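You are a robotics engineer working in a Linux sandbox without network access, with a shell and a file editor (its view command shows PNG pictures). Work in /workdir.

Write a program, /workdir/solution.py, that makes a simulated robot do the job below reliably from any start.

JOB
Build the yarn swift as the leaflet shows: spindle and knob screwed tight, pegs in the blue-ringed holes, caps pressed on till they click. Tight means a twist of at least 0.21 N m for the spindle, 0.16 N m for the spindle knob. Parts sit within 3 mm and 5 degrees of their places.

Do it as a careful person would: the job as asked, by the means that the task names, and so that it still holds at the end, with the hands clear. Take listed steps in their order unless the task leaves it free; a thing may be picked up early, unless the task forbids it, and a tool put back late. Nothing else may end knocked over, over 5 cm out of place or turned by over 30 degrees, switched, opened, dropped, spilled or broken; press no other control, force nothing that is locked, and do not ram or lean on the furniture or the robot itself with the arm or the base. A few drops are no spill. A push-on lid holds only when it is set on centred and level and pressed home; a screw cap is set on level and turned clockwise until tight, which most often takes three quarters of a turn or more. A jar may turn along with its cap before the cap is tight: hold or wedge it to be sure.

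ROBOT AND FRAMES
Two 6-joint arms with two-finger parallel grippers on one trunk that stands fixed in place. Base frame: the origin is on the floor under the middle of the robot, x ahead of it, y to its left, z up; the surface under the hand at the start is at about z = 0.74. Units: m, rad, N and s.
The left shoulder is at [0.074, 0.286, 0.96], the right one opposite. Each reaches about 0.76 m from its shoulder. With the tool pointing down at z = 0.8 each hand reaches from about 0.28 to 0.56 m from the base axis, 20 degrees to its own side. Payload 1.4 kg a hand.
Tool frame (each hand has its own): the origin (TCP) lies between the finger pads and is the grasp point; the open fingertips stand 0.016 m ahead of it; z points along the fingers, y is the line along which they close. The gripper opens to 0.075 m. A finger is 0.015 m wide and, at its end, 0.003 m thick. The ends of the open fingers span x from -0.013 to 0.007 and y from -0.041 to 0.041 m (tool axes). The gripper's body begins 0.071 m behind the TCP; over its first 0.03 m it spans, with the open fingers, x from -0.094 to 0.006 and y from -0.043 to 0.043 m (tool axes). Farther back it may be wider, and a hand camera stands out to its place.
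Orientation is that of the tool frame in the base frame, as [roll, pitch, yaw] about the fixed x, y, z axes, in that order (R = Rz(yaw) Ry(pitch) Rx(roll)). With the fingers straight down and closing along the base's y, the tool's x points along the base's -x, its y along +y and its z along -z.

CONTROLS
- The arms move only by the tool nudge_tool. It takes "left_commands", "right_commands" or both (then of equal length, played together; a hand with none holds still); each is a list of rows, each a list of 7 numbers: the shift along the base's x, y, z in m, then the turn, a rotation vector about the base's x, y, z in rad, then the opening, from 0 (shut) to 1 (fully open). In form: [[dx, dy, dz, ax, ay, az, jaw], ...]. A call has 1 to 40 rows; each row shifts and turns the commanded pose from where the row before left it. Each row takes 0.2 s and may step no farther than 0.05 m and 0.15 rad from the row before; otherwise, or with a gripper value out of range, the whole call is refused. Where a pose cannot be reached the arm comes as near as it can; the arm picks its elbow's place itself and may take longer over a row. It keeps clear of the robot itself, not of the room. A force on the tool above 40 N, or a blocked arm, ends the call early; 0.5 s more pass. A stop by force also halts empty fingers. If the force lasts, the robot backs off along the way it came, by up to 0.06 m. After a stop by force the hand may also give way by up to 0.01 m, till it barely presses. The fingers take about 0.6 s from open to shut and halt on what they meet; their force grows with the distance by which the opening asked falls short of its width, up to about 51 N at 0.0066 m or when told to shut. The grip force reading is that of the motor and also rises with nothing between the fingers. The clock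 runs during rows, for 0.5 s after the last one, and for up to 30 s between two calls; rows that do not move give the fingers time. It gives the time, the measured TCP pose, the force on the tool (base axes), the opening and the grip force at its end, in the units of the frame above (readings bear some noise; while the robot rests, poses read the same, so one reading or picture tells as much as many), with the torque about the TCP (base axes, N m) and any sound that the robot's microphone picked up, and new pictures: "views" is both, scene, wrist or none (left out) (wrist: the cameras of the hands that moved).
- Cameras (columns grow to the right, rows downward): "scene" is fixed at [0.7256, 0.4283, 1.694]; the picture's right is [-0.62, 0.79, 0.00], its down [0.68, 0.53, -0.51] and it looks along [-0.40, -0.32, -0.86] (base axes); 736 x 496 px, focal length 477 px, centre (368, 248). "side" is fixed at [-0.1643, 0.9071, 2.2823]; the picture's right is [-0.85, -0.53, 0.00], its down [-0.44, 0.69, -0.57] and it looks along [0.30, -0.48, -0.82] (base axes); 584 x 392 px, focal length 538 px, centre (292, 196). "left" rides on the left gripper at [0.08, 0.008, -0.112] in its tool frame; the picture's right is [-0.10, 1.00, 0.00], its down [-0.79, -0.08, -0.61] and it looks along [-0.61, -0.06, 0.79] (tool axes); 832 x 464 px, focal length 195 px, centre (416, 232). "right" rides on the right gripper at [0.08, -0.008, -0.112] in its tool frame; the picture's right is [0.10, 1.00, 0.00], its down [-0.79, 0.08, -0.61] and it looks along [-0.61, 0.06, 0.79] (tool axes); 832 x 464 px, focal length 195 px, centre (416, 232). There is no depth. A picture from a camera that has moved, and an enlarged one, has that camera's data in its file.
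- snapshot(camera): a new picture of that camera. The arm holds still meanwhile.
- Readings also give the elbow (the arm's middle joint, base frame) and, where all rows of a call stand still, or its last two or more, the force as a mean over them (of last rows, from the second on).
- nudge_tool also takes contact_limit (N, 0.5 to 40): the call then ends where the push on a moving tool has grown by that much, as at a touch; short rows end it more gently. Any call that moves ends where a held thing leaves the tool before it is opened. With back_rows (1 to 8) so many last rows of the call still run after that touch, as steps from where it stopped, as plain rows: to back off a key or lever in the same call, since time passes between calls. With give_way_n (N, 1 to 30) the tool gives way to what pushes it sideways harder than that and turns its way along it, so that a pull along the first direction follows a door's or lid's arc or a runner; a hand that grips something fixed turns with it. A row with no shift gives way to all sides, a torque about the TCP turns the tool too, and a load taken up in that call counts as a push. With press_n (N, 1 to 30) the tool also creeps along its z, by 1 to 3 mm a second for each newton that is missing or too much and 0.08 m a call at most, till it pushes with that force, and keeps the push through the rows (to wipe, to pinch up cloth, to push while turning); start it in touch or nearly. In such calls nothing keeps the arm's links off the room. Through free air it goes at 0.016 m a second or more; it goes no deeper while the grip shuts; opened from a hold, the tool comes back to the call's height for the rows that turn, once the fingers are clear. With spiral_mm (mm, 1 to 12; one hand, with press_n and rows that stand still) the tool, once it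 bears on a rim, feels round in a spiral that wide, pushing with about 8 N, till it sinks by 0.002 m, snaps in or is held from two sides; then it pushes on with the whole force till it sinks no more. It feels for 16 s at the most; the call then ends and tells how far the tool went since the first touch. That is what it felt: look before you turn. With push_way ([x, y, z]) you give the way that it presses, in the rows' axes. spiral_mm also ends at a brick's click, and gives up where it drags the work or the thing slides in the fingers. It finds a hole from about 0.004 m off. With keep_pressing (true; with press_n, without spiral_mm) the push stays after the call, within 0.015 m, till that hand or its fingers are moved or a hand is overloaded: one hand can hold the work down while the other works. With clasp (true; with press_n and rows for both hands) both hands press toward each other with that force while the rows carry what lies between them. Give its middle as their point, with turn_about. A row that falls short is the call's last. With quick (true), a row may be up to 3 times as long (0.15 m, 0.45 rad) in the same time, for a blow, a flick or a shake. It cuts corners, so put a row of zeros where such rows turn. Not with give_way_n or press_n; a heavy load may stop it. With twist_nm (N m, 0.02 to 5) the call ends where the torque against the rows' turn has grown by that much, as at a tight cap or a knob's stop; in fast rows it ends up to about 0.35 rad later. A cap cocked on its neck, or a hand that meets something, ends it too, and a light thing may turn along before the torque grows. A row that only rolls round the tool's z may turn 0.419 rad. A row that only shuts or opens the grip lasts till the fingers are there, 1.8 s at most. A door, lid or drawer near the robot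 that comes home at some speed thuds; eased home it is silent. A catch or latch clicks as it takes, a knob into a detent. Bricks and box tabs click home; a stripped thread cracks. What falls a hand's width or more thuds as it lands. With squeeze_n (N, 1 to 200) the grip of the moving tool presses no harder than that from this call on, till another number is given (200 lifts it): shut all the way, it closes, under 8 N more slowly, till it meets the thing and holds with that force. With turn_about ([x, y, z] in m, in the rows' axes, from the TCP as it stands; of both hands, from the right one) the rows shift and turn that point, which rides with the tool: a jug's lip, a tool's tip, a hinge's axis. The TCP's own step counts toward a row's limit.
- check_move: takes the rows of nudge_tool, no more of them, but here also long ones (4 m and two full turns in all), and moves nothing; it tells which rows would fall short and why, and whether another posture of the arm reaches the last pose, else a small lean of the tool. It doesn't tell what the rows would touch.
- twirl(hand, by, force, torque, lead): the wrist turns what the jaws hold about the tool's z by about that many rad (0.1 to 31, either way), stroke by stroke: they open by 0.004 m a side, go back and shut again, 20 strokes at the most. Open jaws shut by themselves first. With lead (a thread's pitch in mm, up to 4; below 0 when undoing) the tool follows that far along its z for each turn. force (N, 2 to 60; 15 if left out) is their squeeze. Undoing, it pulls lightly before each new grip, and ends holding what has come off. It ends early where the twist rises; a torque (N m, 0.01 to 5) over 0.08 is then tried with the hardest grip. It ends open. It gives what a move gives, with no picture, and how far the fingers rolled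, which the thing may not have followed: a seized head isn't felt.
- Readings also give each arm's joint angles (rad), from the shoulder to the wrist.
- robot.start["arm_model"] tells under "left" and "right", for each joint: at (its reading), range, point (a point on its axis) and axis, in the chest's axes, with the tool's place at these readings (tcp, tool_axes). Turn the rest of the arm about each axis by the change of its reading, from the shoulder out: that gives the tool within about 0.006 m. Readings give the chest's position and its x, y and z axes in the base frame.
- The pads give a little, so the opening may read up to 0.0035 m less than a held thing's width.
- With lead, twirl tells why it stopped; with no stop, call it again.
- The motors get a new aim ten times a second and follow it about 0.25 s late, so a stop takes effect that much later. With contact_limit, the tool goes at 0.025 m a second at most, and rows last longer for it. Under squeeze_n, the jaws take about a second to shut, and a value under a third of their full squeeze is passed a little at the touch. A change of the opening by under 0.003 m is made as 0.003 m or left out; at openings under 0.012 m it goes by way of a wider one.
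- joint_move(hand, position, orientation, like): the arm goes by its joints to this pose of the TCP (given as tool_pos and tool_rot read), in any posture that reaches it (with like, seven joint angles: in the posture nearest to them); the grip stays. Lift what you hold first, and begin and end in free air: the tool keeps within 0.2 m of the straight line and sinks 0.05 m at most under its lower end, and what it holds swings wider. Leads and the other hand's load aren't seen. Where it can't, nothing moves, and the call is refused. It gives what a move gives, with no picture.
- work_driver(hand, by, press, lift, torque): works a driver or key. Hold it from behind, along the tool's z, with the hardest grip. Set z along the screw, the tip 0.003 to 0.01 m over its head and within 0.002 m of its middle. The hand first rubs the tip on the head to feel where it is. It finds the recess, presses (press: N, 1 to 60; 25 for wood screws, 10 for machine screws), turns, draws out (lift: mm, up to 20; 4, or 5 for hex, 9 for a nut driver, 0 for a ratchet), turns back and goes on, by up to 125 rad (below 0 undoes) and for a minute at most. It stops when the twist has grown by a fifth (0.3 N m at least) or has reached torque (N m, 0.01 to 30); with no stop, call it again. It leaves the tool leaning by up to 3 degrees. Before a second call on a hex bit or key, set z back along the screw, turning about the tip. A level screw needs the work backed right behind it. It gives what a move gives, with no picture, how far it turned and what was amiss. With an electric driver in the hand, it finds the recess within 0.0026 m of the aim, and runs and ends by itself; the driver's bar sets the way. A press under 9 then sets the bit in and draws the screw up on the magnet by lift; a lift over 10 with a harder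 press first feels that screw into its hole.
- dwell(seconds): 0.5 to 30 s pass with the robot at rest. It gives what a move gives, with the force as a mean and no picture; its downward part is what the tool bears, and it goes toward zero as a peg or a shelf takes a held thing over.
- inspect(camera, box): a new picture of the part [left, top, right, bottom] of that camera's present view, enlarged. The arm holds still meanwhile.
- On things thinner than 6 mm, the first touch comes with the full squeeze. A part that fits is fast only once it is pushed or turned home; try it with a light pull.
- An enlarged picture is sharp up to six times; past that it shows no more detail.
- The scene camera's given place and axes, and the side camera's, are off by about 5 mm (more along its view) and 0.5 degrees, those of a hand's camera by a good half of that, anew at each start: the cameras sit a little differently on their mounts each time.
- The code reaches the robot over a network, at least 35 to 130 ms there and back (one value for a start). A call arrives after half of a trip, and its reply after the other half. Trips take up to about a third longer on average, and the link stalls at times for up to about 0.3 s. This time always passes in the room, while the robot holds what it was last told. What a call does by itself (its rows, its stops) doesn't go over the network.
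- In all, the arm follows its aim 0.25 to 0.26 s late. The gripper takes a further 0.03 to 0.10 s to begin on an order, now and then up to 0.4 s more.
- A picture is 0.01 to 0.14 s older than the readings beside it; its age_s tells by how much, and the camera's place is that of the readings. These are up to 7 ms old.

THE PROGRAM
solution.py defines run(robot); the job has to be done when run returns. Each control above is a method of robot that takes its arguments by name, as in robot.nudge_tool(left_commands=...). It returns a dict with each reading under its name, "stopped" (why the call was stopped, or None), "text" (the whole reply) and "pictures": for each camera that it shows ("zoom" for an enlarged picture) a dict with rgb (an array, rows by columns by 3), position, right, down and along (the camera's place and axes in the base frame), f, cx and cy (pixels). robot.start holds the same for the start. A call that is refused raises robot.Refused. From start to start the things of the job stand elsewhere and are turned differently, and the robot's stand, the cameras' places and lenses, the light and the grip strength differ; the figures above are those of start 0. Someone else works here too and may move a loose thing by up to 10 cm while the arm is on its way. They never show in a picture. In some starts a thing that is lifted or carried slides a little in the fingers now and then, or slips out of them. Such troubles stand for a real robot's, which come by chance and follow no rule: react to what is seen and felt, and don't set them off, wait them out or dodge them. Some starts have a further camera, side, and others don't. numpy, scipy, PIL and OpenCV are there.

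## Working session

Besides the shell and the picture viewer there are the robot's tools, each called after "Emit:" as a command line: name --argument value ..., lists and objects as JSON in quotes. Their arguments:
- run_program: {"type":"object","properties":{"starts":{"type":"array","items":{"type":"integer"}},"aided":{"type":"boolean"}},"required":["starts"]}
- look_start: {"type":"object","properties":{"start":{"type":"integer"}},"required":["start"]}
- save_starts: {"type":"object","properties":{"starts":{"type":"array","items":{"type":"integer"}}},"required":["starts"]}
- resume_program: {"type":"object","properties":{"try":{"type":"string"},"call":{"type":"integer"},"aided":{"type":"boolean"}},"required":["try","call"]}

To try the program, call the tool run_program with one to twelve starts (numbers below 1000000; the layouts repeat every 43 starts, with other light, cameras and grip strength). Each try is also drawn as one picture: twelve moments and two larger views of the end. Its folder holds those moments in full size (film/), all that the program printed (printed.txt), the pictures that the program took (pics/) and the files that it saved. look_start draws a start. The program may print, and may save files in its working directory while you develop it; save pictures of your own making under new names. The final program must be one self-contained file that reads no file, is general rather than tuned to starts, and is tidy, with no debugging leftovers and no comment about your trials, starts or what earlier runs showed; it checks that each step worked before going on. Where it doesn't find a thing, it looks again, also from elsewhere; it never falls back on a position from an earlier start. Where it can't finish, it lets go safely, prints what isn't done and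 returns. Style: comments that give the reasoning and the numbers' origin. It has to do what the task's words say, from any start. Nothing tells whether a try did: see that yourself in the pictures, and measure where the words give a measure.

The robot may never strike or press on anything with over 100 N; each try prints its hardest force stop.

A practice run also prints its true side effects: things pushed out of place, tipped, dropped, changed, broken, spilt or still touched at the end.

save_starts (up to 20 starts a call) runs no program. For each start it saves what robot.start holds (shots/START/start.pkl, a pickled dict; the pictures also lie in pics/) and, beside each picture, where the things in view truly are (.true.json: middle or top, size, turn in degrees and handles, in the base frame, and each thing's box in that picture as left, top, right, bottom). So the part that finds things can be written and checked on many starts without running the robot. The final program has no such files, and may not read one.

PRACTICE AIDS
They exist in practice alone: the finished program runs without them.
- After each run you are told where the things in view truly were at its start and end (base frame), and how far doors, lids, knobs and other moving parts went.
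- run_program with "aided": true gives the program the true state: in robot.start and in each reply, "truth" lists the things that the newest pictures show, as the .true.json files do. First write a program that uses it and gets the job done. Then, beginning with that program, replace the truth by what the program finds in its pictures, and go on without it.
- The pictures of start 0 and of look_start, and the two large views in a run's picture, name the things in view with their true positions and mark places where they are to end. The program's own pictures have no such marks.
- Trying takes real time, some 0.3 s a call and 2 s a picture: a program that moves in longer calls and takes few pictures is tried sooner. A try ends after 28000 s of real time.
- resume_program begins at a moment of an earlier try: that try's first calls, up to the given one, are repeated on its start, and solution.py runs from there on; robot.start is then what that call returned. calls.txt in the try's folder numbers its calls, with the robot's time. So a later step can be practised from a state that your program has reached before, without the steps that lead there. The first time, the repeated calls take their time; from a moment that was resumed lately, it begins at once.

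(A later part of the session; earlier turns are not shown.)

```bash
cd /workdir; cat src/i_plan.py src/j_hands.py
```

```text
# ---------------------------------------------------------------- choosing grips and places

@functools.cache
def grips(shape):
    """Ways to hold a part: the hand's poses in its frame, and a cost for the less firm ones.

    A round part is taken at heights (mm) on its axis. A bar is taken just beside its notch, where the fingers
    clear the bar that crosses it, or farther out if need be; 9 or 4 mm deep; from its top or from a side.
    The hand may lean about the line between its pads.
    """
    options = []
    if shape.is_round:
        heights = {SPINDLE: (10, 32), BUSH: (6,), KNOB: (16,), CAP: (10,), PEG: (80, 60)}[shape]
        for z, lean in itertools.product(heights, np.arange(-165, 181, 15) * DEG):
            # The fingertips stay 2.8 mm short of the part's far end, on which it may be standing.
            tips = 2.8 + 7.5 * abs(np.cos(lean)) + 6 * abs(np.sin(lean))
            z = max(z, tips) if np.cos(lean) > 0 else min(z, shape.high[2] / MM - tips)
            options.append((pose(Z * z * MM, rot(Y * lean) @ DOWN), 0))
            # A part that lies by a plate's edge may leave room for the fingers only 4 mm higher up.
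            if abs(np.cos(lean)) < 0.75:
                options.append((options[-1][0] @ pose(-Z * 0.004), 1.5))
    else:
        section = shape.solids[0].corners.max(0) - shape.solids[0].middle
        for (x, cost), (roll, depth), lean in itertools.product(
                ((33, 0), (-46, 0.2), (60, 0.8), (-70, 1), (-100, 2.5)), ((0, 9), (0, 4), (90, 12), (-90, 12)), np.arange(-45, 46, 15) * DEG):
            top = section[1 if roll else 2]
            z = max(top - depth * MM, (2.8 + 7.5 * np.cos(lean) + 6 * abs(np.sin(lean))) * MM - top)
            options.append((pose(Z * section[2], rot(X * roll * DEG)) @ pose([x * MM, 0, z], rot(Y * lean) @ DOWN), cost + 0.8 * (depth < 5)))
    holds, costs = np.array([pad @ pose(-PAD) for pad, _ in options]), np.array([cost for _, cost in options])
    # Nothing but the pads may meet the part.
    free = [room([Body("hand", hand_shape(round(width_of(shape, hold) / MM) + 3), hold)], [Body("part", shape)], 0.01) > 0.5 * MM for hold in holds]
    return holds[free], costs[free]


def width_of(shape, hold):
    """How wide the part is where the pads of this hold meet it."""
    if not shape.is_round:
        return np.ptp(shape.solids[0].corners[:, np.abs(hold[:3, 1]).argmax()])
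    z = apply(hold, PAD)[2]
    return 2 * max([solid.corners[:, 1].max() for solid in shape.solids
                    if solid.corners[:, 2].min() < z + 5 * MM and solid.corners[:, 2].max() > z - 5 * MM], default=0)


def spins(shape):
    """The turns about its z that leave a part as it was, clockwise from above."""
    return np.array([flat(np.zeros(3), -a) for a in np.arange(0, 360, 15 if shape.is_round else 180) * DEG])


def nearest_spin(shape, goal, T):
    """Of the poses that are as good as the goal, the one nearest to T."""
    if shape.is_round:
        return pose(goal[:3, 3], swing(T[:3, 2], goal[:3, 2]) @ T[:3, :3])
    return max(goal @ spins(shape), key=lambda option: option[:3, 0] @ T[:3, 0])


def on_mat(table, points, margin):
    return np.all(np.abs(apply(inv(table.T), points))[:, :2] < TABLE.high[:2] - margin)


def lowest(poses, corners):
    """The lowest corner's height at each pose, given a row of poses and a set of corners for each hold."""
    return np.einsum("hsj,hcj->hsc", poses[..., 2, :3], corners).min(-1) + poses[..., 2, 3]


class Stances:
    """Hand poses of one arm, a row of them for each hold, and what each costs.

    Reach and the height above the table are worked out for all at once. Room among the obstacles, on
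    the way down from rise above as well, is slow to work out, so that is done only when asked.
    """

    def __init__(self, arm, poses, costs, widths, obstacles, rise, sides=(0.004,)):
        self.arm, self.poses, self.widths, self.obstacles, self.sides = arm, poses, widths, obstacles, sides
        self.low, self.high = arm.joints_for(poses), arm.joints_for(backed_off(poses, rise))
        ease = np.minimum(slack(self.low), slack(self.high))
        corners = np.array([hand_shape(round((width + 2 * sides[-1]) / MM)).corners for width in widths])
        above = lowest(poses, corners) - TABLE_TOP
        tilt = np.arccos(np.clip(-poses[..., 2, 2], -1, 1))
        # Postures in which something went wrong are shunned.
        costs = costs + sum(3 * np.exp(-np.sum((self.low - q) ** 2, -1) / 0.3 ** 2) for q in arm.mishaps)
        self.costs = np.where((ease > 0.04) & (above > 0.8 * MM) & (tilt < 70 * DEG),
                              costs + 0.15 / np.abs(ease) + tilt ** 2 + 0.1 * self.low[..., 5] ** 2 + 1.5 * MM / np.abs(above), np.inf)
        self.openings = np.zeros(self.costs.shape)

    def check(self, hold, spin):
        """Add the cost of a tight squeeze, with the jaws opened less widely if that helps. False if done before."""
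        if self.openings[hold, spin] or self.costs[hold, spin] == np.inf:
            return False
        low, high, options = self.low[hold, spin], self.high[hold, spin], []
        for side in self.sides:
            opening, gap = min(FULL_OPENING, self.widths[hold] + 2 * side), 0.01
            for share in (0, 0.25, 0.6, 1):
                gap = gap if gap < 1 * MM else room(self.arm.outline(low + (high - low) * share, opening)[:3], self.obstacles, gap)
            options.append((4 * MM / gap - 0.4 + (self.sides[0] - side) / (3 * MM) if gap >= 1 * MM else np.inf, opening))
            if options[-1][0] < 1.3:
                break
        cost, self.openings[hold, spin] = min(options)
        self.costs[hold, spin] += cost
        return True

    def best(self, hold=0):
        """The cheapest checked stance of a hold: its cost, the hand's pose and the opening."""
        while self.check(hold, spin := self.costs[hold].argmin()):
            pass
        return self.costs[hold, spin], self.poses[hold, spin], self.openings[hold, spin]

    def stroke(self, hold=0):
        """The longest run of neighbouring stances, up to 150 degrees, that are all free."""
        count = self.costs.shape[1]
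        for spin in range(count):
            self.check(hold, spin)
        runs = [list(itertools.takewhile(lambda spin: self.costs[hold, spin] < 5, np.arange(first, first + 11) % count))
                for first in range(count)]
        return max(runs, key=lambda run: np.sum(1 / self.costs[hold, run] + 1))


class Goal:
    """Where a part is to go: a pose on a target body, and the play that it has there.

    They first touch at the height entry above that; a thread or a snap holds the part up at the height
    catch. A screw is to be tightened to twist (N m).
    """

    def __init__(self, target, local, entry=0.0, catch=0.0, twist=0.0, play=None):
        self.target, self.local, self.entry, self.catch, self.twist, self.play = target, local, entry, catch, twist, play

    @property
    def T(self):
        return self.target.T @ self.local


class Plan:
    """The cheapest way to bring a part to its goal, setting it down on the way where one grip won't do.

    Setting down passes a part from hand to hand, turns it, or stands it up: let go within 20 degrees
    of a resting tilt, it rights itself. A bar would tip onto its side only beyond 59 degrees, so it is given 40.
    """

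    def __init__(self, bench, body, goal):
        self.bench, self.body, self.shape, self.goal = bench, body, body.shape, goal
        self.holds, self.costs = grips(body.shape)
        self.obstacles = [thing for thing in bench.things if not thing.rides_on(body)] + [bench.stand]
        self.at_goal = [self.giving(arm, self.holds) for arm in bench.arms]
        self.stops = []

    def stances(self, arm, poses, costs, holds, *more):
        return Stances(arm, poses, costs, [width_of(self.shape, hold) for hold in holds], self.obstacles, *more)

    def taking(self, arm, T):
        if self.shape.is_round:
            # This spin makes one pair of the stances close their fingers level.
            T = T @ flat(np.zeros(3), np.arctan2(T[2, 1], T[2, 0]))
        poses = T @ spins(self.shape) @ self.holds[:, None]
        askew = np.abs(poses[..., 2, 1])
        return self.stances(arm, poses, self.costs[:, None] + np.where(askew < 0.7, 3 * askew ** 2, np.inf), self.holds, 0.05, (0.007, 0.003))

    def giving(self, arm, holds):
        return self.stances(arm, self.goal.T @ spins(self.shape) @ holds[:, None], 0, holds, self.goal.entry + 0.015)

    def setting(self, arm, holds, T):
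        level = T @ spins(self.shape) @ holds[:, None]
        if self.shape.is_round:
            options = [(level @ pose(R=rot(Y * lean * DEG)), 0.2, abs(lean) / (3 if self.shape is PEG else 12)) for lean in (0, -10, 10, -20, 20)]
        else:
            options = [(T @ spins(self.shape) @ pose(R=rot(X * roll * DEG)) @ holds[:, None], 0.8, abs(roll) / 10) for roll in (0, -40, 40)]
        poses = np.hstack([poses for poses, _, _ in options])
        costs = np.hstack([np.where(np.abs(poses[..., 2, 1]) < askew, cost, np.inf) for poses, askew, cost in options])

        # Where the fingertips would meet the table first, the part may drop the last few millimetres.
        parts = poses @ np.linalg.inv(holds)[:, None]
        tips = np.array([hand_shape(round(width_of(self.shape, hold) / MM) + 8).corners for hold in holds])
        bottom = parts[..., 2, 3] + (parts[..., 2, :3] @ self.shape.corners.T).min(-1)
        drop = (bottom + 2 * MM - lowest(poses, tips)).clip(0)
        poses[..., :2, 3] += T[:2, 3] - parts[..., :2, 3]
        poses[..., 2, 3] += TABLE_TOP + drop - bottom
        return self.stances(arm, poses, costs + np.where(drop < 5 * MM, drop / (2.5 * MM), np.inf), holds, 0.04)

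    def add_stops(self, count):
        """Draw resting poses on the open mat, at an easy distance from one of the arms, till there are so many."""
        bench, shape = self.bench, self.shape
        tilts = {SPINDLE: (0, 0, 105), KNOB: (0, 0, 90), CAP: (0, 0, 90), PEG: (90,)}.get(shape, (0,))
        for attempt in range(3000):
            if len(self.stops) >= count:
                break
            turn = rot(Z * bench.random.uniform(0, 2 * np.pi)) @ rot(Y * bench.random.choice(tilts) * DEG)
            middle = bench.arms[attempt % 2].foot[:3, 3] + rot(Z * bench.random.uniform(-1.2, 1.2))[0] * bench.random.uniform(0.25, 0.55)
            middle[2] = TABLE_TOP - ((shape.corners - shape.middle) @ turn[2]).min()
            ghost = Body("ghost", shape, pose(middle - turn @ shape.middle, turn))
            margin = 0.05 - attempt * 1e-5
            if on_mat(self.obstacles[0], apply(ghost.T, shape.corners), margin) and room([ghost], self.obstacles[1:], margin) >= margin:
                self.stops.append((ghost.T, [self.setting(arm, self.holds, ghost.T) for arm in bench.arms],
                                   [self.taking(arm, ghost.T) for arm in bench.arms]))

    # A route is its cost and a chain of (stances, hold): taking, setting down, taking again, ..., giving.

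    def route_by(self, takings, held):
        return min(((3 + cost + routes[hold][0], [(stances, hold)] + routes[hold][1]) for stances, routes in zip(takings, held)
                    for hold, cost in enumerate(stances.costs.min(1))), key=lambda route: route[0])

    def routes(self):
        """The best routes to the goal from each arm and hold, and from each stop."""
        held = [[(cost, [(stances, hold)]) for hold, cost in enumerate(stances.costs.min(1))] for stances in self.at_goal]
        for _ in range(3):
            lying = [self.route_by(takings, held) for _, _, takings in self.stops]
            for (_, settings, _), (rest, chain) in zip(self.stops, lying):
                for stances, routes in zip(settings, held):
                    costs = stances.costs.min(1) + rest
                    for hold in np.flatnonzero(costs < [route[0] for route in routes]):
                        routes[hold] = costs[hold], [(stances, hold)] + chain
        return held, lying

    def search(self, best_route):
        """Check the route that seems best till it stays so; where it is dear, draw more stops and try again."""
        for count, content in ((0, 10), (20, 18), (50, 28), (100, 1000)):
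            self.add_stops(count)
            while True:
                cost, chain = best_route()
                if cost > content:
                    break
                if not any([stances.check(hold, stances.costs[hold].argmin()) for stances, hold in chain]):
                    print(f"plan {self.body.name} {cost:.1f} stops {len(self.stops)}", [(st.arm.side[0], h, round(angle(st.poses[h, st.costs[h].argmin()][:3, 2], -Z) / DEG), round(st.costs[h].min(), 1).item()) for st, h in chain])  #dbg
                    return chain[0]
        raise Trouble(f"no grip brings the {self.body.name} to its place")

    def first_grip(self):
        """The arm, the hand's pose and the opening with which to take the part from where it lies."""
        takings = [self.taking(arm, self.body.T) for arm in self.bench.arms]
        stances, hold = self.search(lambda: self.route_by(takings, self.routes()[0]))
        return stances.arm, *stances.best(hold)[1:]

    def any_stop(self, arm):
        """The hand's pose at which to set down what it holds, when nothing more is to be done with it."""
        self.add_stops(30)
        cost, hand, _ = min((self.setting(arm, arm.grasp[None], T).best() for T, _, _ in self.stops), key=lambda best: best[0])
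        if cost == np.inf:
            raise Trouble(f"no place to set the {self.body.name} down")
        return hand

    def next_place(self, arm):
        """For the hold that the arm really has: the hand's pose to go to, and whether that is at the goal."""
        holds = arm.grasp[None]
        giving, settings = self.giving(arm, holds), []

        def best_route():
            settings.extend(self.setting(arm, holds, T) for T, _, _ in self.stops[len(settings):])
            return min([(giving.costs.min(), [(giving, 0)])] + [
                (stances.costs.min() + rest, [(stances, 0)] + chain) for stances, (rest, chain) in zip(settings, self.routes()[1])],
                key=lambda route: route[0])

        stances, _ = self.search(best_route)
        return stances.best()[1], stances is giving


# ---------------------------------------------------------------- taking, carrying and setting down

def examine(bench, arm, body):
    """Measure a loose part from close by. False if it isn't about where it was thought to be."""
    others = [thing for thing in bench.things if not thing.rides_on(body)]
    pictures = [bench.picture(arm.side)]
    fit(pictures, others, [arm.camera], bench.things, (10, 5, 2.5, 1.2))
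    arm.learn()
    near = apply(body.T, body.shape.corners) if body.shape.is_round else body.middle[None]
    pictures += filter(None, [bench.zoom(arm.side, near, 0.02 if body.shape.is_round else 0.06)])
    share, trial = settle(pictures, body.shape, body.T, spread(8, 5, 10, 5), others)
    print(f"examine {body.name} {share:.2f} {off(trial.T, body.T)} tilt {angle(trial.axis, Z) / DEG:.0f}")  #dbg
    shot(pictures, [trial], others + [trial], "ex")  #dbg
    # Steel mirrors the mat and matches poorly, so less will do where the part lies just as was thought.
    if share < (0.35 if norm(trial.middle - body.middle) < 0.005 else 0.5):
        return False
    body.put(trial.T)
    body.play = trial.play
    return True


def draw_back(arm):
    if norm(arm.q - PARKED * arm.mirror) > 0.05:
        arm.rise(0.05)


def seek(bench, body):
    """Find a part that has moved, with all that rides on it: in what the cameras see now, then in ever more views."""
    print("seek", body.name)  #dbg
    for arm in bench.arms:
        draw_back(arm)
    before, play = body.T, body.play
    riders = [thing for thing in bench.things if thing.rides_on(body) and thing is not body]
    bench.things = [thing for thing in bench.things if not thing.rides_on(body)]
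    if body.parent or not riders:
        body.goal = None
    body.attach(None)
    pictures = [bench.picture(arm.side).keep() for arm in bench.arms] + [bench.picture("scene")]
    for least in (0.6, 0.55, 0.45, 0.35):
        if not find_groups(bench, pictures, [[body]], least):
            if riders:
                body.put(nearest_spin(body.shape, body.T, before))
                body.play = play
                bench.things += riders
            return
        for arm in sorted(bench.arms, key=lambda arm: norm(arm.foot[:3, 3] - body.p)):
            park(bench, bench.other(arm))
            pictures += other_views(bench, arm)
    bench.things += [body, *riders]
    raise Trouble(f"the {body.name} wasn't found")


def square_up(arm):
    """The pads centre and square what they hold: it can only slide between them and turn about their line."""
    body, hand = arm.held, arm.hand.T
    across, pad = hand[:3, 1], apply(hand, PAD)
    if body.shape.is_round:
        turn = swing(body.axis, body.axis - across * (across @ body.axis))
    else:
        turn = swing(max((*body.T[:3, 1:3].T, *-body.T[:3, 1:3].T), key=lambda face: face @ across), across)
    T = turned(body.T, turn, pad)
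    body.put(shifted(T, across * (across @ (pad - apply(T, body.shape.solids[0].middle)))))
    axes, lever = arm.hand.local[:3, :3], body.local[:3, 3] - apply(arm.hand.local, PAD)
    carry = np.block([[axes, np.cross(axes.T, lever).T], [np.zeros((3, 3)), axes]])
    body.play = carry @ np.diag([2.5 * MM, 1 * MM, 2.5 * MM, 0.6 * DEG, 3 * DEG, 0.6 * DEG]) ** 2 @ carry.T


def look_in_hand(bench, arm, also=(), points=None):
    """Measure how the held part lies in the fingers, and where these other bodies are."""
    body = arm.held
    square_up(arm)
    before = body.local  #dbg
    shares = bench.look(arm, [body, *also], body.middle[None] if points is None else points)
    print(f"in hand {off(body.local, before)}", end=" ")  #dbg
    return shares


def grip(bench, plan):
    """Close the fingers on the part. Returns the arm that holds it, or None if it lay otherwise than was thought."""
    body = plan.body
    arm, hand, opening = plan.first_grip()
    hold = inv(body.T) @ hand
    park(bench, bench.other(arm))
    arm.opening = opening
    bench.travel(arm, arm.joints_for(backed_off(hand, 0.05)))
    for height in (0.022, 0):
        before = body.T
        if not examine(bench, arm, body):
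            raise Lost(body)
        body.put(nearest_spin(body.shape, body.T, before))
        hand = body.T @ hold
        stance = plan.stances(arm, hand[None, None], 0, [hold], height + 0.02, ((opening - width_of(body.shape, hold)) / 2,))
        if norm(body.middle - apply(before, body.shape.middle)) > 0.015 or stance.best()[0] == np.inf:
            return None
        arm.line(backed_off(hand, height))
    if 1 * MM < norm(arm.hand.p - hand[:3, 3]) < 7 * MM:
        arm.line(hand)
    print(f"at grip {off(arm.hand.T, hand)}", end=" ")  #dbg
    if norm(arm.hand.p - hand[:3, 3]) < 5 * MM:
        arm.jaws(0)
    print(f"width {arm.width / MM:.1f}")  #dbg
    if arm.opening or abs(arm.width - width_of(body.shape, hold)) > 0.005:
        arm.mishaps.append(arm.joints_for(hand))
        arm.jaws(opening)
        arm.rise(0.05)
        return None
    body.attach(arm.camera)
    arm.held = body
    square_up(arm)
    return arm


def let_go(arm, target=None):
    """Open the jaws and rise clear. The part now lies loose, or rides on the target."""
    body, side = arm.held, arm.width
    body.attach(target)
    arm.held = None
    arm.jaws(side + 0.01)
    top = apply(body.T, body.shape.corners)[:, 2].max()
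    arm.rise(np.clip(top - arm.hand.p[2] + 0.03, 0.04, 0.07))


def set_down(bench, arm, hand):
    """Stand the held part on the table, with the hand at this pose."""
    body = arm.held
    bench.travel(arm, arm.joints_for(shifted(hand, Z * 0.03)))
    look_in_hand(bench, arm)
    T = hand @ inv(arm.grasp)
    if not body.shape.is_round and angle(T[:3, 2], Z) < 20 * DEG:
        hand = turned(hand, swing(T[:3, 2], Z), T[:3, 3])
    corners = np.vstack([apply(hand @ inv(arm.grasp), body.shape.corners), apply(hand, arm.hand.shape.corners) - Z * MM])
    hand = shifted(hand, Z * (TABLE_TOP - corners[:, 2].min()))
    arm.line(shifted(hand, Z * 0.006))
    for press in (0.7, 2, 3.5):
        arm.line(hand, 0.15, press)
        if arm.hand.p[2] < hand[2, 3] + 1.5 * MM:
            break
    print(f"set down {off(arm.hand.T, hand)}")  #dbg
    let_go(arm)
    if angle(body.axis, Z) < 48 * DEG:
        body.put(pose([*body.p[:2], TABLE_TOP], swing(body.axis, Z) @ body.T[:3, :3]))


def clear_hands(bench):
    """Set down what the hands hold, and fold the arms out of the way."""
    for arm in bench.arms:
        draw_back(arm)
        if arm.held:
            set_down(bench, arm, Plan(bench, arm.held, Goal(bench.things[0], np.eye(4))).any_stop(arm))
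    for arm in bench.arms:
        park(bench, arm)


def fetch(bench, body, goal):
    """Bring the part to just above its goal, from wherever it is. Returns the arm that holds it."""
    if any(arm.held not in (None, body) for arm in bench.arms):
        clear_hands(bench)
    plan = Plan(bench, body, goal)
    for _ in range(12):
        arm = next((arm for arm in bench.arms if arm.held is body), None) or grip(bench, plan)
        if arm:
            arm.rise(0.05)
            look_in_hand(bench, arm)
            hand, at_goal = plan.next_place(arm)
            if at_goal:
                bench.travel(arm, arm.joints_for(shifted(hand, Z * (goal.entry + 0.015))))
                return arm
            set_down(bench, arm, hand)
    raise Trouble(f"the {body.name} couldn't be brought to its place")
```

```bash
cd /workdir; cat src/k_fitting.py src/l_job.py src/z_run.py
```

```text
# ---------------------------------------------------------------- fitting parts together

# Both threads are M8.
PITCH = 1.25 * MM


def assembly(bench, body):
    """The pale foot under this body, and all that has play on it.

    Each is put back on its seat, so that errors don't add up from look to look.
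    """
    while body.parent:
        body = body.parent
    body.put(flat([*body.p[:2], TABLE_TOP], yaw_of(body.T)))
    parts = [thing for thing in bench.things if thing.rides_on(body) and thing is not body and thing.play is not None]
    for part in parts:
        if part.goal:
            part.local = pose(part.goal.local[:3, 3], part.local[:3, :3])
            if part.shape.is_round:
                set_level(part)
    return [body, *parts]


def seat_of(body, goal):
    return nearest_spin(body.shape, goal.T, body.T)


def height_over(body, goal):
    return (inv(goal.T) @ body.T)[2, 3]


def is_on(body, goal, height):
    """Whether a part sits over its goal within the 3 mm and 5 degrees allowed, and no higher than this."""
    miss = step_between(seat_of(body, goal), body.T)
    return norm(miss[:2]) < 3 * MM and miss[2] < height and norm(miss[3:5]) < 5 * DEG


def look_at_swift(bench, arm, body, least=0.35):
    """Measure the swift, with this part of it enlarged. The base must still be there, and the part match at least so well."""
    swift = assembly(bench, body)
    shares = bench.look(arm, swift, body.middle[None])
    if shares[swift[0]] < 0.35:
        raise Lost(swift[0])
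    if shares[body] < least:
        raise Lost(body)


def look_at_joint(bench, arm, goal):
    """Measure the held part against its goal. False if one of them matched too badly to go by."""
    swift = assembly(bench, goal.target)
    shares = look_in_hand(bench, arm, swift, np.array([goal.T[:3, 3], arm.held.p]))
    if shares[swift[0]] < 0.35:
        raise Lost(swift[0])
    if goal.target.shape is PEG and shares[goal.target] < 0.35:
        raise Lost(goal.target)
    return min(shares[body] for body in shares if body is arm.held or goal.target.rides_on(body)) > 0.35


def line_up(bench, arm, goal, height, aside):
    """Bring the held part to this height over its goal, by looking and correcting. False if it needs a new plan."""
    body = arm.held
    for _ in range(5):
        if not look_at_joint(bench, arm, goal):
            return False
        wanted = shifted(seat_of(body, goal), Z * height + aside)
        miss = step_between(body.T, wanted)
        print(f"miss {off(body.T, wanted)}")  #dbg
        if norm(miss[:2]) > 0.025 or norm(miss[3:]) > 12 * DEG:
            return False
        if norm(miss[:2]) < 0.7 * MM and abs(miss[2]) < 2 * MM and norm(miss[3:]) < 0.8 * DEG:
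            break
        # Sideways first, as long as the part is well above.
        if norm(miss[:2]) > 3 * MM and miss[2] < -5 * MM:
            arm.line(shifted(wanted, -Z * (miss[2] + 5 * MM)) @ arm.grasp, 0.3)
        arm.line(wanted @ arm.grasp, 0.3)
        if norm(miss[:2]) < 2 * MM and abs(miss[2]) < 3 * MM and norm(miss[3:]) < 2 * DEG:
            if norm((body.p - wanted[:3, 3])[:2]) > 0.7 * MM:
                arm.line(wanted @ arm.grasp, 0.3)
            break
    return True


def lower(arm, goal, aside):
    """Let the held part down in steps, short ones where it enters, so that it bears with 5 N at most if it catches."""
    body = arm.held
    seat = shifted(seat_of(body, goal), aside)
    height = goal.entry + 0.004
    while height > goal.catch and body.p[2] - seat[2, 3] < height + 0.005:
        height = max(goal.catch, height - (0.003 if height > goal.entry - 0.003 else 0.008))
        arm.line(shifted(seat, Z * height) @ arm.grasp, 0.15, press=2 if height < goal.entry - 0.005 else 0.5)
        print(f"{height / MM:.0f}:{off(body.T, seat).split(' |')[0]})", end=" ")  #dbg


def insert(bench, arm, goal):
    """Put the held part on its goal. Where it lands on a rim, lift it and try again, ever farther to the side.

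    The cross gives way by a centimetre under a part that has missed, so only a look tells whether it is in.
    """
    mark(bench, f"hover{bench.robot.n}")  #dbg
    for attempt in range(12):
        aside = rot(Z * 2.4 * attempt)[0] * 0.6 * MM * np.sqrt(max(0, attempt - 2))
        if not line_up(bench, arm, goal, goal.entry + 0.004, aside):
            return False
        hover = arm.hand.T
        lower(arm, goal, aside)
        for press in (4, 7, None):
            if not look_at_joint(bench, arm, goal):
                break
            miss = (inv(goal.T) @ arm.held.T)[:3, 3] - Z * goal.catch
            print(f"LEFT {miss / MM}")  #dbg
            # Under a cap the peg leans in its hole, which shows badly; there the height alone tells.
            if norm(miss[:2]) > (15 if goal.target.shape is PEG else 4) * MM or miss[2] > goal.entry - goal.catch - 2.5 * MM:
                break
            if miss[2] < min(2.5 * MM, 0.4 * (goal.entry - goal.catch)):
                return True
            # A part that sticks half way has rocked the cross or is askew; it is pushed on along the hole as that now stands.
            if press:
                arm.line(shifted(seat_of(arm.held, goal), Z * goal.catch) @ arm.grasp, 0.15, press)
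        arm.line(shifted(hover, Z * 0.003), 0.3)
    arm.mishaps.append(arm.q)
    return False


def set_level(body):
    body.local = pose(body.goal.local[:3, 3], swing(body.local[:3, 2], Z) @ body.local[:3, :3])


def ease(arm, goal):
    """Take the load off before letting go. With a part of the cross in hand, lead that level and toward its place.

    Let go while it is rocked, the cross would kick against the fingers and spin.
    """
    body = goal.target
    while body.parent:
        set_level(body)
        if body.shape is PALE_ARM:
            amiss = step_between(body.T, seat_of(body, body.goal))[5]
            body.local = body.local @ pose(R=rot(Z * np.clip(amiss, -10 * DEG, 10 * DEG)))
        body = body.parent
    arm.line(shifted(seat_of(arm.held, goal), Z * goal.catch * bool(goal.twist)) @ arm.grasp, 0.15, press=0)


def build_in(body, goal):
    body.goal, body.play = goal, goal.play
    set_level(body)


def fit_part(bench, body, goal):
    """Fit a part that drops into its place, and look whether it stays there."""
    if not is_on(body, goal, 3 * MM) or any(arm.held is body for arm in bench.arms):
        arm = fetch(bench, body, goal)
        if not insert(bench, arm, goal):
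            return
        ease(arm, goal)
        let_go(arm, goal.target)
        body.put(seat_of(body, goal))
        body.play = spread(0.4, 1.5, 1, 1.5)
        look_at_swift(bench, arm, body)
        print(f"SEATED? {body.name} {off(body.T, seat_of(body, goal))}")  #dbg
    # A peg's height shows badly, and the press on its cap will send it home.
    if is_on(body, goal, (6 if body.shape is PEG else 3) * MM):
        body.attach(goal.target)
        build_in(body, goal)


def press_on(bench, cap, goal):
    """Press a cap down, ever harder, till it is heard to snap. The cross first rocks down by 9 mm."""
    arm = fetch(bench, cap, goal)
    arm.sounds, level = "", goal.T[2, 3]
    if not insert(bench, arm, goal):
        return
    seat = pose([*cap.p[:2], level - 0.009], cap.T[:3, :3])
    for press in (8, 12, 15, 18, 21, 24):
        if "snap" not in arm.sounds and cap.p[2] > seat[2, 3] - 0.013:
            arm.line(seat @ arm.grasp, 0.15, press=press)
            print(f"press {press} {off(cap.T, seat)}", end=" ")  #dbg
    ease(arm, goal)
    if "snap" in arm.sounds:
        let_go(arm, goal.target)
        build_in(cap, goal)
        cap.play = spread(0.3, 1, 0.5, 1)
        look_at_swift(bench, arm, cap)
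        print(f"SEATED? cap {off(cap.T, seat_of(cap, goal))}")  #dbg
        build_in(cap, goal)


def twist_of(arm):
    """The twist on a screw: the lesser of what the roll joint's spring tells, less its friction, and the reading."""
    return min((arm.aim - arm.q - friction(arm.q))[5] * STIFFNESS[5], arm.reply[arm.side + "_ft_torque"][2])


def free_stroke(bench, arm, body, goal):
    """The hand's poses, 15 degrees apart, through the longest turn that it has room for on the screw's head."""
    hold = pose(Z * (12 if body.shape is SPINDLE else 17) * MM, DOWN) @ pose(-PAD)
    poses = shifted(goal.T, Z * max(0, height_over(body, goal))) @ spins(body.shape) @ hold
    stances = Stances(arm, poses[None], 0, [width_of(body.shape, hold)], bench.obstacles(arm, [body]), 0.01, (0.006,))
    return poses[stances.stroke()]


def turn(arm, stroke, goal, far):
    """One stroke: one move if the seat is far. Near it the twist is read every 15 degrees, then every 3."""
    arm.steer([arm.joints_for(stroke[0])], press=12)
    path = [arm.joints_for(shifted(T, -Z * PITCH * i / 24)) for i, T in enumerate(stroke)]
    if far:
        arm.steer(path[1:], 0.8, press=12)
    else:
        steps, done = np.vstack([np.linspace(a, b, 5, endpoint=False) for a, b in zip(path, path[1:])]), 0
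        while done + 5 < len(steps) and twist_of(arm) < goal.twist:
            done += 5 if twist_of(arm) < 0.12 else 1
            arm.steer([steps[done]], 0.8, press=12)
            print(f"{twist_of(arm) * 100:.0f}", end=" ")  #dbg
    twist = twist_of(arm)
    print(f"twist {twist:.2f}")  #dbg
    arm.steer([arm.q], press=0)
    return twist


def tighten(bench, arm, body, goal, to_go):
    """Turn a part down its thread, stroke by stroke, till it is tight. It has at least so far to go.

    The hand bears down with 12 N all the while. That gives the feet some 0.5 N m of hold on the mat: enough
    to tighten against, and they would slip before a thread came to harm.
    """
    width, twist = 2 * body.shape.high[0], None
    for number in range(60):
        # A look is needed where the part wasn't felt or the feet may have slipped, and else at every third stroke.
        if twist is None or twist > 0.15 or number % 3 == 0:
            body.put(shifted(goal.T, Z * np.clip(height_over(body, goal), 0, goal.catch)))
            body.play = spread(0.1, 1.5, 0.1, 1)
            look_at_swift(bench, arm, body, 0.25 if twist is None else 0)
        # A twist that comes while the part is still high is a jam, not the seat.
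        if twist and twist >= goal.twist and min(to_go, height_over(body, goal)) < 2 * MM:
            print(f"TIGHT h {height_over(body, goal) / MM:.1f} to go {to_go / MM:.1f}")  #dbg
            build_in(body, goal)
            return arm.rise(0.06)
        stroke = free_stroke(bench, arm, body, goal)
        if len(stroke) < 3:
            raise Trouble(f"no room to turn the {body.name}")
        now = np.argmax(stroke[:, :3, 0] @ arm.hand.T[:3, 0])
        if not number:
            arm.line(stroke[now])
        arm.steer([arm.joints_for(T) for T in stroke[now::-1]])
        print(f"stroke {number} h {height_over(body, goal) / MM:.1f} hand {off(arm.hand.T, stroke[0]).split(' |')[0]}) yaw {yaw_of(goal.T) / DEG:.0f}", end=" ")  #dbg
        arm.jaws(0)
        twist = turn(arm, stroke, goal, to_go > 1.2 * MM) if abs(arm.width - width) < 0.005 else None
        if twist is not None and twist < goal.twist:
            advance = PITCH * (len(stroke) - 1) / 24
            to_go -= advance
            body.put(shifted(body.T, -Z * advance))
        arm.jaws(width + 0.012)
    raise Trouble(f"the {body.name} didn't become tight")


def screw_on(bench, body, goal):
    """Set a part on its thread, and tighten it with the hand that has the longer stroke there."""
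    if is_on(body, goal, goal.catch + 2 * MM) and all(arm.held is not body for arm in bench.arms):
        clear_hands(bench)
        body.attach(goal.target)
        to_go = height_over(body, goal) - 2 * MM
    else:
        arm, to_go = fetch(bench, body, goal), goal.catch
        if not insert(bench, arm, goal):
            return
        ease(arm, goal)
        let_go(arm, goal.target)
    arm, stroke = max(((arm, free_stroke(bench, arm, body, goal)) for arm in bench.arms),
                      key=lambda choice: len(choice[1]) - norm(choice[0].hand.p - body.p))
    if len(stroke) < 3:
        raise Trouble(f"no room to turn the {body.name}")
    park(bench, bench.other(arm))
    arm.opening = 2 * body.shape.high[0] + 0.012
    bench.travel(arm, arm.joints_for(backed_off(stroke[0], body.shape.high[2])))
    tighten(bench, arm, body, goal, to_go)


def square_cross(bench, cross):
    """Look at the finished swift. If the cross has spun from its place, lead it back by a cap between open fingers."""
    caps = [thing for thing in bench.things if thing.shape is CAP]
    holds = np.array([hold for hold in grips(CAP)[0] if hold[2, 2] < -0.8])
    options = []
    for arm, cap in itertools.product(bench.arms, caps):
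        poses = cap.T @ spins(CAP) @ holds[:, None]
        outward = np.abs(poses[..., :3, 1] @ unit((cap.p - cross.p) * [1, 1, 0]))
        options.append((arm, cap, Stances(arm, poses, 6 * outward, [0.03] * len(holds), bench.obstacles(arm, [cap]), 0.04, (0.007,))))
    arm, cap, (cost, hand, opening) = min(((arm, cap, stances.best(hold)) for arm, cap, stances in options for hold in range(len(holds))),
                                          key=lambda option: option[2][0])
    if cost == np.inf:
        raise Trouble("no cap can be reached to turn the cross by")
    hold = inv(cap.T) @ hand
    park(bench, bench.other(arm))
    arm.opening = opening
    bench.travel(arm, arm.joints_for(backed_off(hand, 0.04)))
    look_at_swift(bench, arm, cap.parent)
    amiss = step_between(cross.T, seat_of(cross, cross.goal))[5]
    print(f"CROSS {amiss / DEG:.1f}")  #dbg
    if 2 * DEG < abs(amiss) and norm((cap.T @ hold - hand)[:3, 3]) < 0.015:
        hand = cap.T @ hold
        arm.line(backed_off(hand, 0.02))
        arm.line(hand)
        arm.jaws(0.033)
        for share in (0.5, 1):
            spin = rot(Z * share * np.clip(amiss, -20 * DEG, 20 * DEG))
            arm.line(turned(hand, spin, cross.p), 0.08)
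        cross.put(turned(cross.T, spin, cross.p))
        arm.jaws(0.033)
        arm.jaws(opening)
        arm.rise(0.04)
    return abs(amiss) <= 2 * DEG


# ---------------------------------------------------------------- the job

ARM_TURN = 45 * DEG


def choose_site(bench, foot):
    """Where to build: clear of all else, and within reach for the bars, the screws and all four pegs."""
    table = bench.things[0]
    obstacles = [thing for thing in bench.things[1:] if thing is not foot] + [bench.stand]
    layers = [(PALE_FOOT, 0, 0), (DARK_FOOT, 0, 90 * DEG), (PALE_ARM, 0.054, ARM_TURN), (DARK_ARM, 0.054, ARM_TURN + 90 * DEG)]
    holes = np.vstack([apply(flat(Z * z, yaw), BLUE_HOLES) for _, z, yaw in layers[2:]])
    # The hand must still get at the small parts from above when the cross is on.
    columns = [Body("column", PEG, pose([*thing.middle[:2], TABLE_TOP])) for thing in obstacles if thing.shape.is_round]

    def strain(T):
        def beyond(arm, points, easy):
            return (max(0, np.linalg.norm((np.atleast_2d(points) - arm.foot[:3, 3])[:, :2], axis=1).max() - easy) / 0.02) ** 2

        # Upright, a hand reaches 0.46 m from its arm's foot, and 0.42 m all the way round; leaning by 45 degrees,
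        # 0.58 m with ease. The right hand is to set all four pegs, since a peg can't well be passed on.
        return (min(beyond(bench.left, T[:3, 3], 0.46), 4) + beyond(bench.right, apply(T, holes), 0.58) / 2
                + min(beyond(bench.right, T[:3, 3], 0.43), 2 + beyond(bench.left, T[:3, 3], 0.42)))

    def crowding(T):
        ghosts = [Body("ghost", shape, T @ flat(Z * z, yaw)) for shape, z, yaw in layers]
        ghosts += [Body("ghost", PEG, T @ pose(hole)) for hole in holes]
        gap = room(ghosts, obstacles, 0.06)
        if gap < 0.008 or not all(on_mat(table, apply(bar.T, bar.shape.corners), 0.01) for bar in ghosts[:2]):
            return np.inf
        return 0.05 / gap + sum(8 * (1 - room([column], ghosts[2:], 0.05) / 0.05) ** 2 for column in columns)

    here = foot.T
    sites = [flat([*bench.random.uniform([0.3, -0.15], [0.5, 0.2]), TABLE_TOP], bench.random.uniform(0, np.pi)) for _ in range(3000)]
    # Leaving the foot where it lies saves a move, which is worth some strain.
    least, best = strain(here) + crowding(here) - 1.5 if not foot.parent and angle(foot.axis, Z) < 3 * DEG else np.inf, None
    for T in sorted(sites, key=strain):
        if strain(T) + 0.8 > least:
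            break
        least, best = min((least, best), (strain(T) + crowding(T), T), key=lambda site: site[0])
    print(f"site {least:.1f}", None if best is None else (best[:2, 3].round(3), round(yaw_of(best) / DEG)), "from", here[:2, 3].round(3))  #dbg
    return best


def lay_foot(bench, foot, goal):
    """Lay the pale foot, stud up, where the swift can be built."""
    site = choose_site(bench, foot)
    if site is not None:
        arm = fetch(bench, foot, Goal(Body("site", T=site), np.eye(4)))
        set_down(bench, arm, nearest_spin(PALE_FOOT, site, foot.T) @ arm.grasp)
        if not examine(bench, arm, foot):
            raise Lost(foot)
    if angle(foot.axis, Z) < 3 * DEG:
        foot.goal, foot.play = goal, spread(2, 0.4, 0.15, 1.5)


Step = collections.namedtuple("Step", "number name action parts goal")


def leaflet(kit):
    """The leaflet's steps. The heights follow from the parts' sizes; the twists are well over the 0.21 and 0.16 N m asked."""
    # A lapped bar can turn by a degree in its notch.
    foot, cross, lapped = kit.pale_foot, kit.pale_arm, spread(0.15, 0.1, 0.05, 0.6)
    holes = [Goal(bar, pose(hole), TENON, play=spread(0.3, 0.5, 1.5, 1)) for bar in (cross, kit.dark_arm) for hole in BLUE_HOLES]
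    return [
        Step(1, "lay the pale foot", lay_foot, [foot], Goal(foot, np.eye(4))),
        Step(2, "fit the dark foot", fit_part, [kit.dark_foot], Goal(foot, flat(Z * 0, 90 * DEG), 0.026, play=lapped)),
        Step(3, "screw the spindle on", screw_on, [kit.spindle], Goal(foot, pose(Z * 0.024), 0.014, 0.0075, twist=0.36)),
        Step(4, "fit the bush", fit_part, [kit.bush], Goal(foot, pose(Z * 0.042), 0.045)),
        Step(5, "fit the pale arm", fit_part, [cross], Goal(foot, flat(Z * 0.054, ARM_TURN), 0.033, play=spread(0.4, 0.4, 1.5, 2))),
        Step(6, "fit the dark arm", fit_part, [kit.dark_arm], Goal(cross, flat(Z * 0, 90 * DEG), 0.033, play=lapped)),
        Step(7, "screw the knob on", screw_on, [kit.knob], Goal(foot, pose(Z * 0.075), 0.012, 0.0065, twist=0.3)),
        *(Step(8, "fit a peg", fit_part, kit.pegs, hole) for hole in holes),
        *(Step(9, "press a cap on", press_on, kit.caps, Goal(peg, pose(Z * 0.109), 0.008, 0.002)) for peg in kit.pegs)]


def undone(bench, steps):
    """The steps still to do. Of like ones the farthest comes first, so that the arm needn't reach over a peg."""
    return sorted((step for step in steps if all(part.goal is not step.goal for part in step.parts)),
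                  key=lambda step: (step.number, -norm(step.goal.T[:3, 3] - bench.right.foot[:3, 3])))


def next_part(bench, parts):
    """Of the like parts not yet built in: the one that was begun with, else the one with the most room round it."""
    def freedom(part):
        return room([part], [thing for thing in bench.things[1:] if thing is not part and thing.shape is not RACK], 0.04)

    return max((part for part in parts if part.goal is None), key=lambda part: (part.parent is not None, freedom(part)))


def build(bench, kit, steps):
    """Do the first step that isn't done till none is left, finding again whatever gets lost on the way."""
    tries, missing, troubles = collections.Counter(), [], 0
    while True:
        step = next(iter(undone(bench, steps)), None)
        part, task = (next_part(bench, step.parts), step.goal) if step else (kit.pale_arm, None)
        mark(bench, f"step{len(steps) - len(undone(bench, steps))}_{tries[task]}")  #dbg
        tries[task] += 1
        if tries[task] > 15:
            raise Trouble("fifteen tries failed")
        try:
            if troubles:
                clear_hands(bench)
                # Where the same step runs into trouble twice running, the part may not lie as was thought.
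                if troubles > 1 and not missing and part.parent is None:
                    missing.append(part)
            if missing:
                seek(bench, missing[-1])
                missing.pop()
            elif step:
                step.action(bench, part, step.goal)
            elif square_cross(bench, kit.pale_arm):
                return
            troubles = 0
        except Lost as lost:
            body = lost.args[0]
            print("LOST", body.name)  #dbg
            for arm in bench.arms:
                if arm.held is body:
                    arm.held = None
                    body.attach(None)
            missing += [body] * (body not in missing)
        except Trouble as trouble:
            print("Starting the step anew:", trouble)
            troubles += 1


def finish(bench, steps):
    """Set down what is still in hand, fold the arms away, and tell what isn't done."""
    for _ in range(3):
        try:
            clear_hands(bench)
            break
        except Lost:
            for arm in bench.arms:
                arm.held = None if arm.width < 0.005 else arm.held
        except Trouble as trouble:
            print("The hands aren't clear yet:", trouble)
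    left = collections.Counter(step.name for step in undone(bench, steps))
    print("Not done: " + ", ".join(name + f" ({count} times)" * (count > 1) for name, count in left.items()) if left else "The swift is built.")


def run(robot):
    bench, kit = Bench(robot), Kit()
    steps = leaflet(kit)
    try:
        survey(bench, kit)
        build(bench, kit, steps)
    except Trouble as trouble:
        print("Giving up:", trouble)
    finally:
        finish(bench, steps)
```

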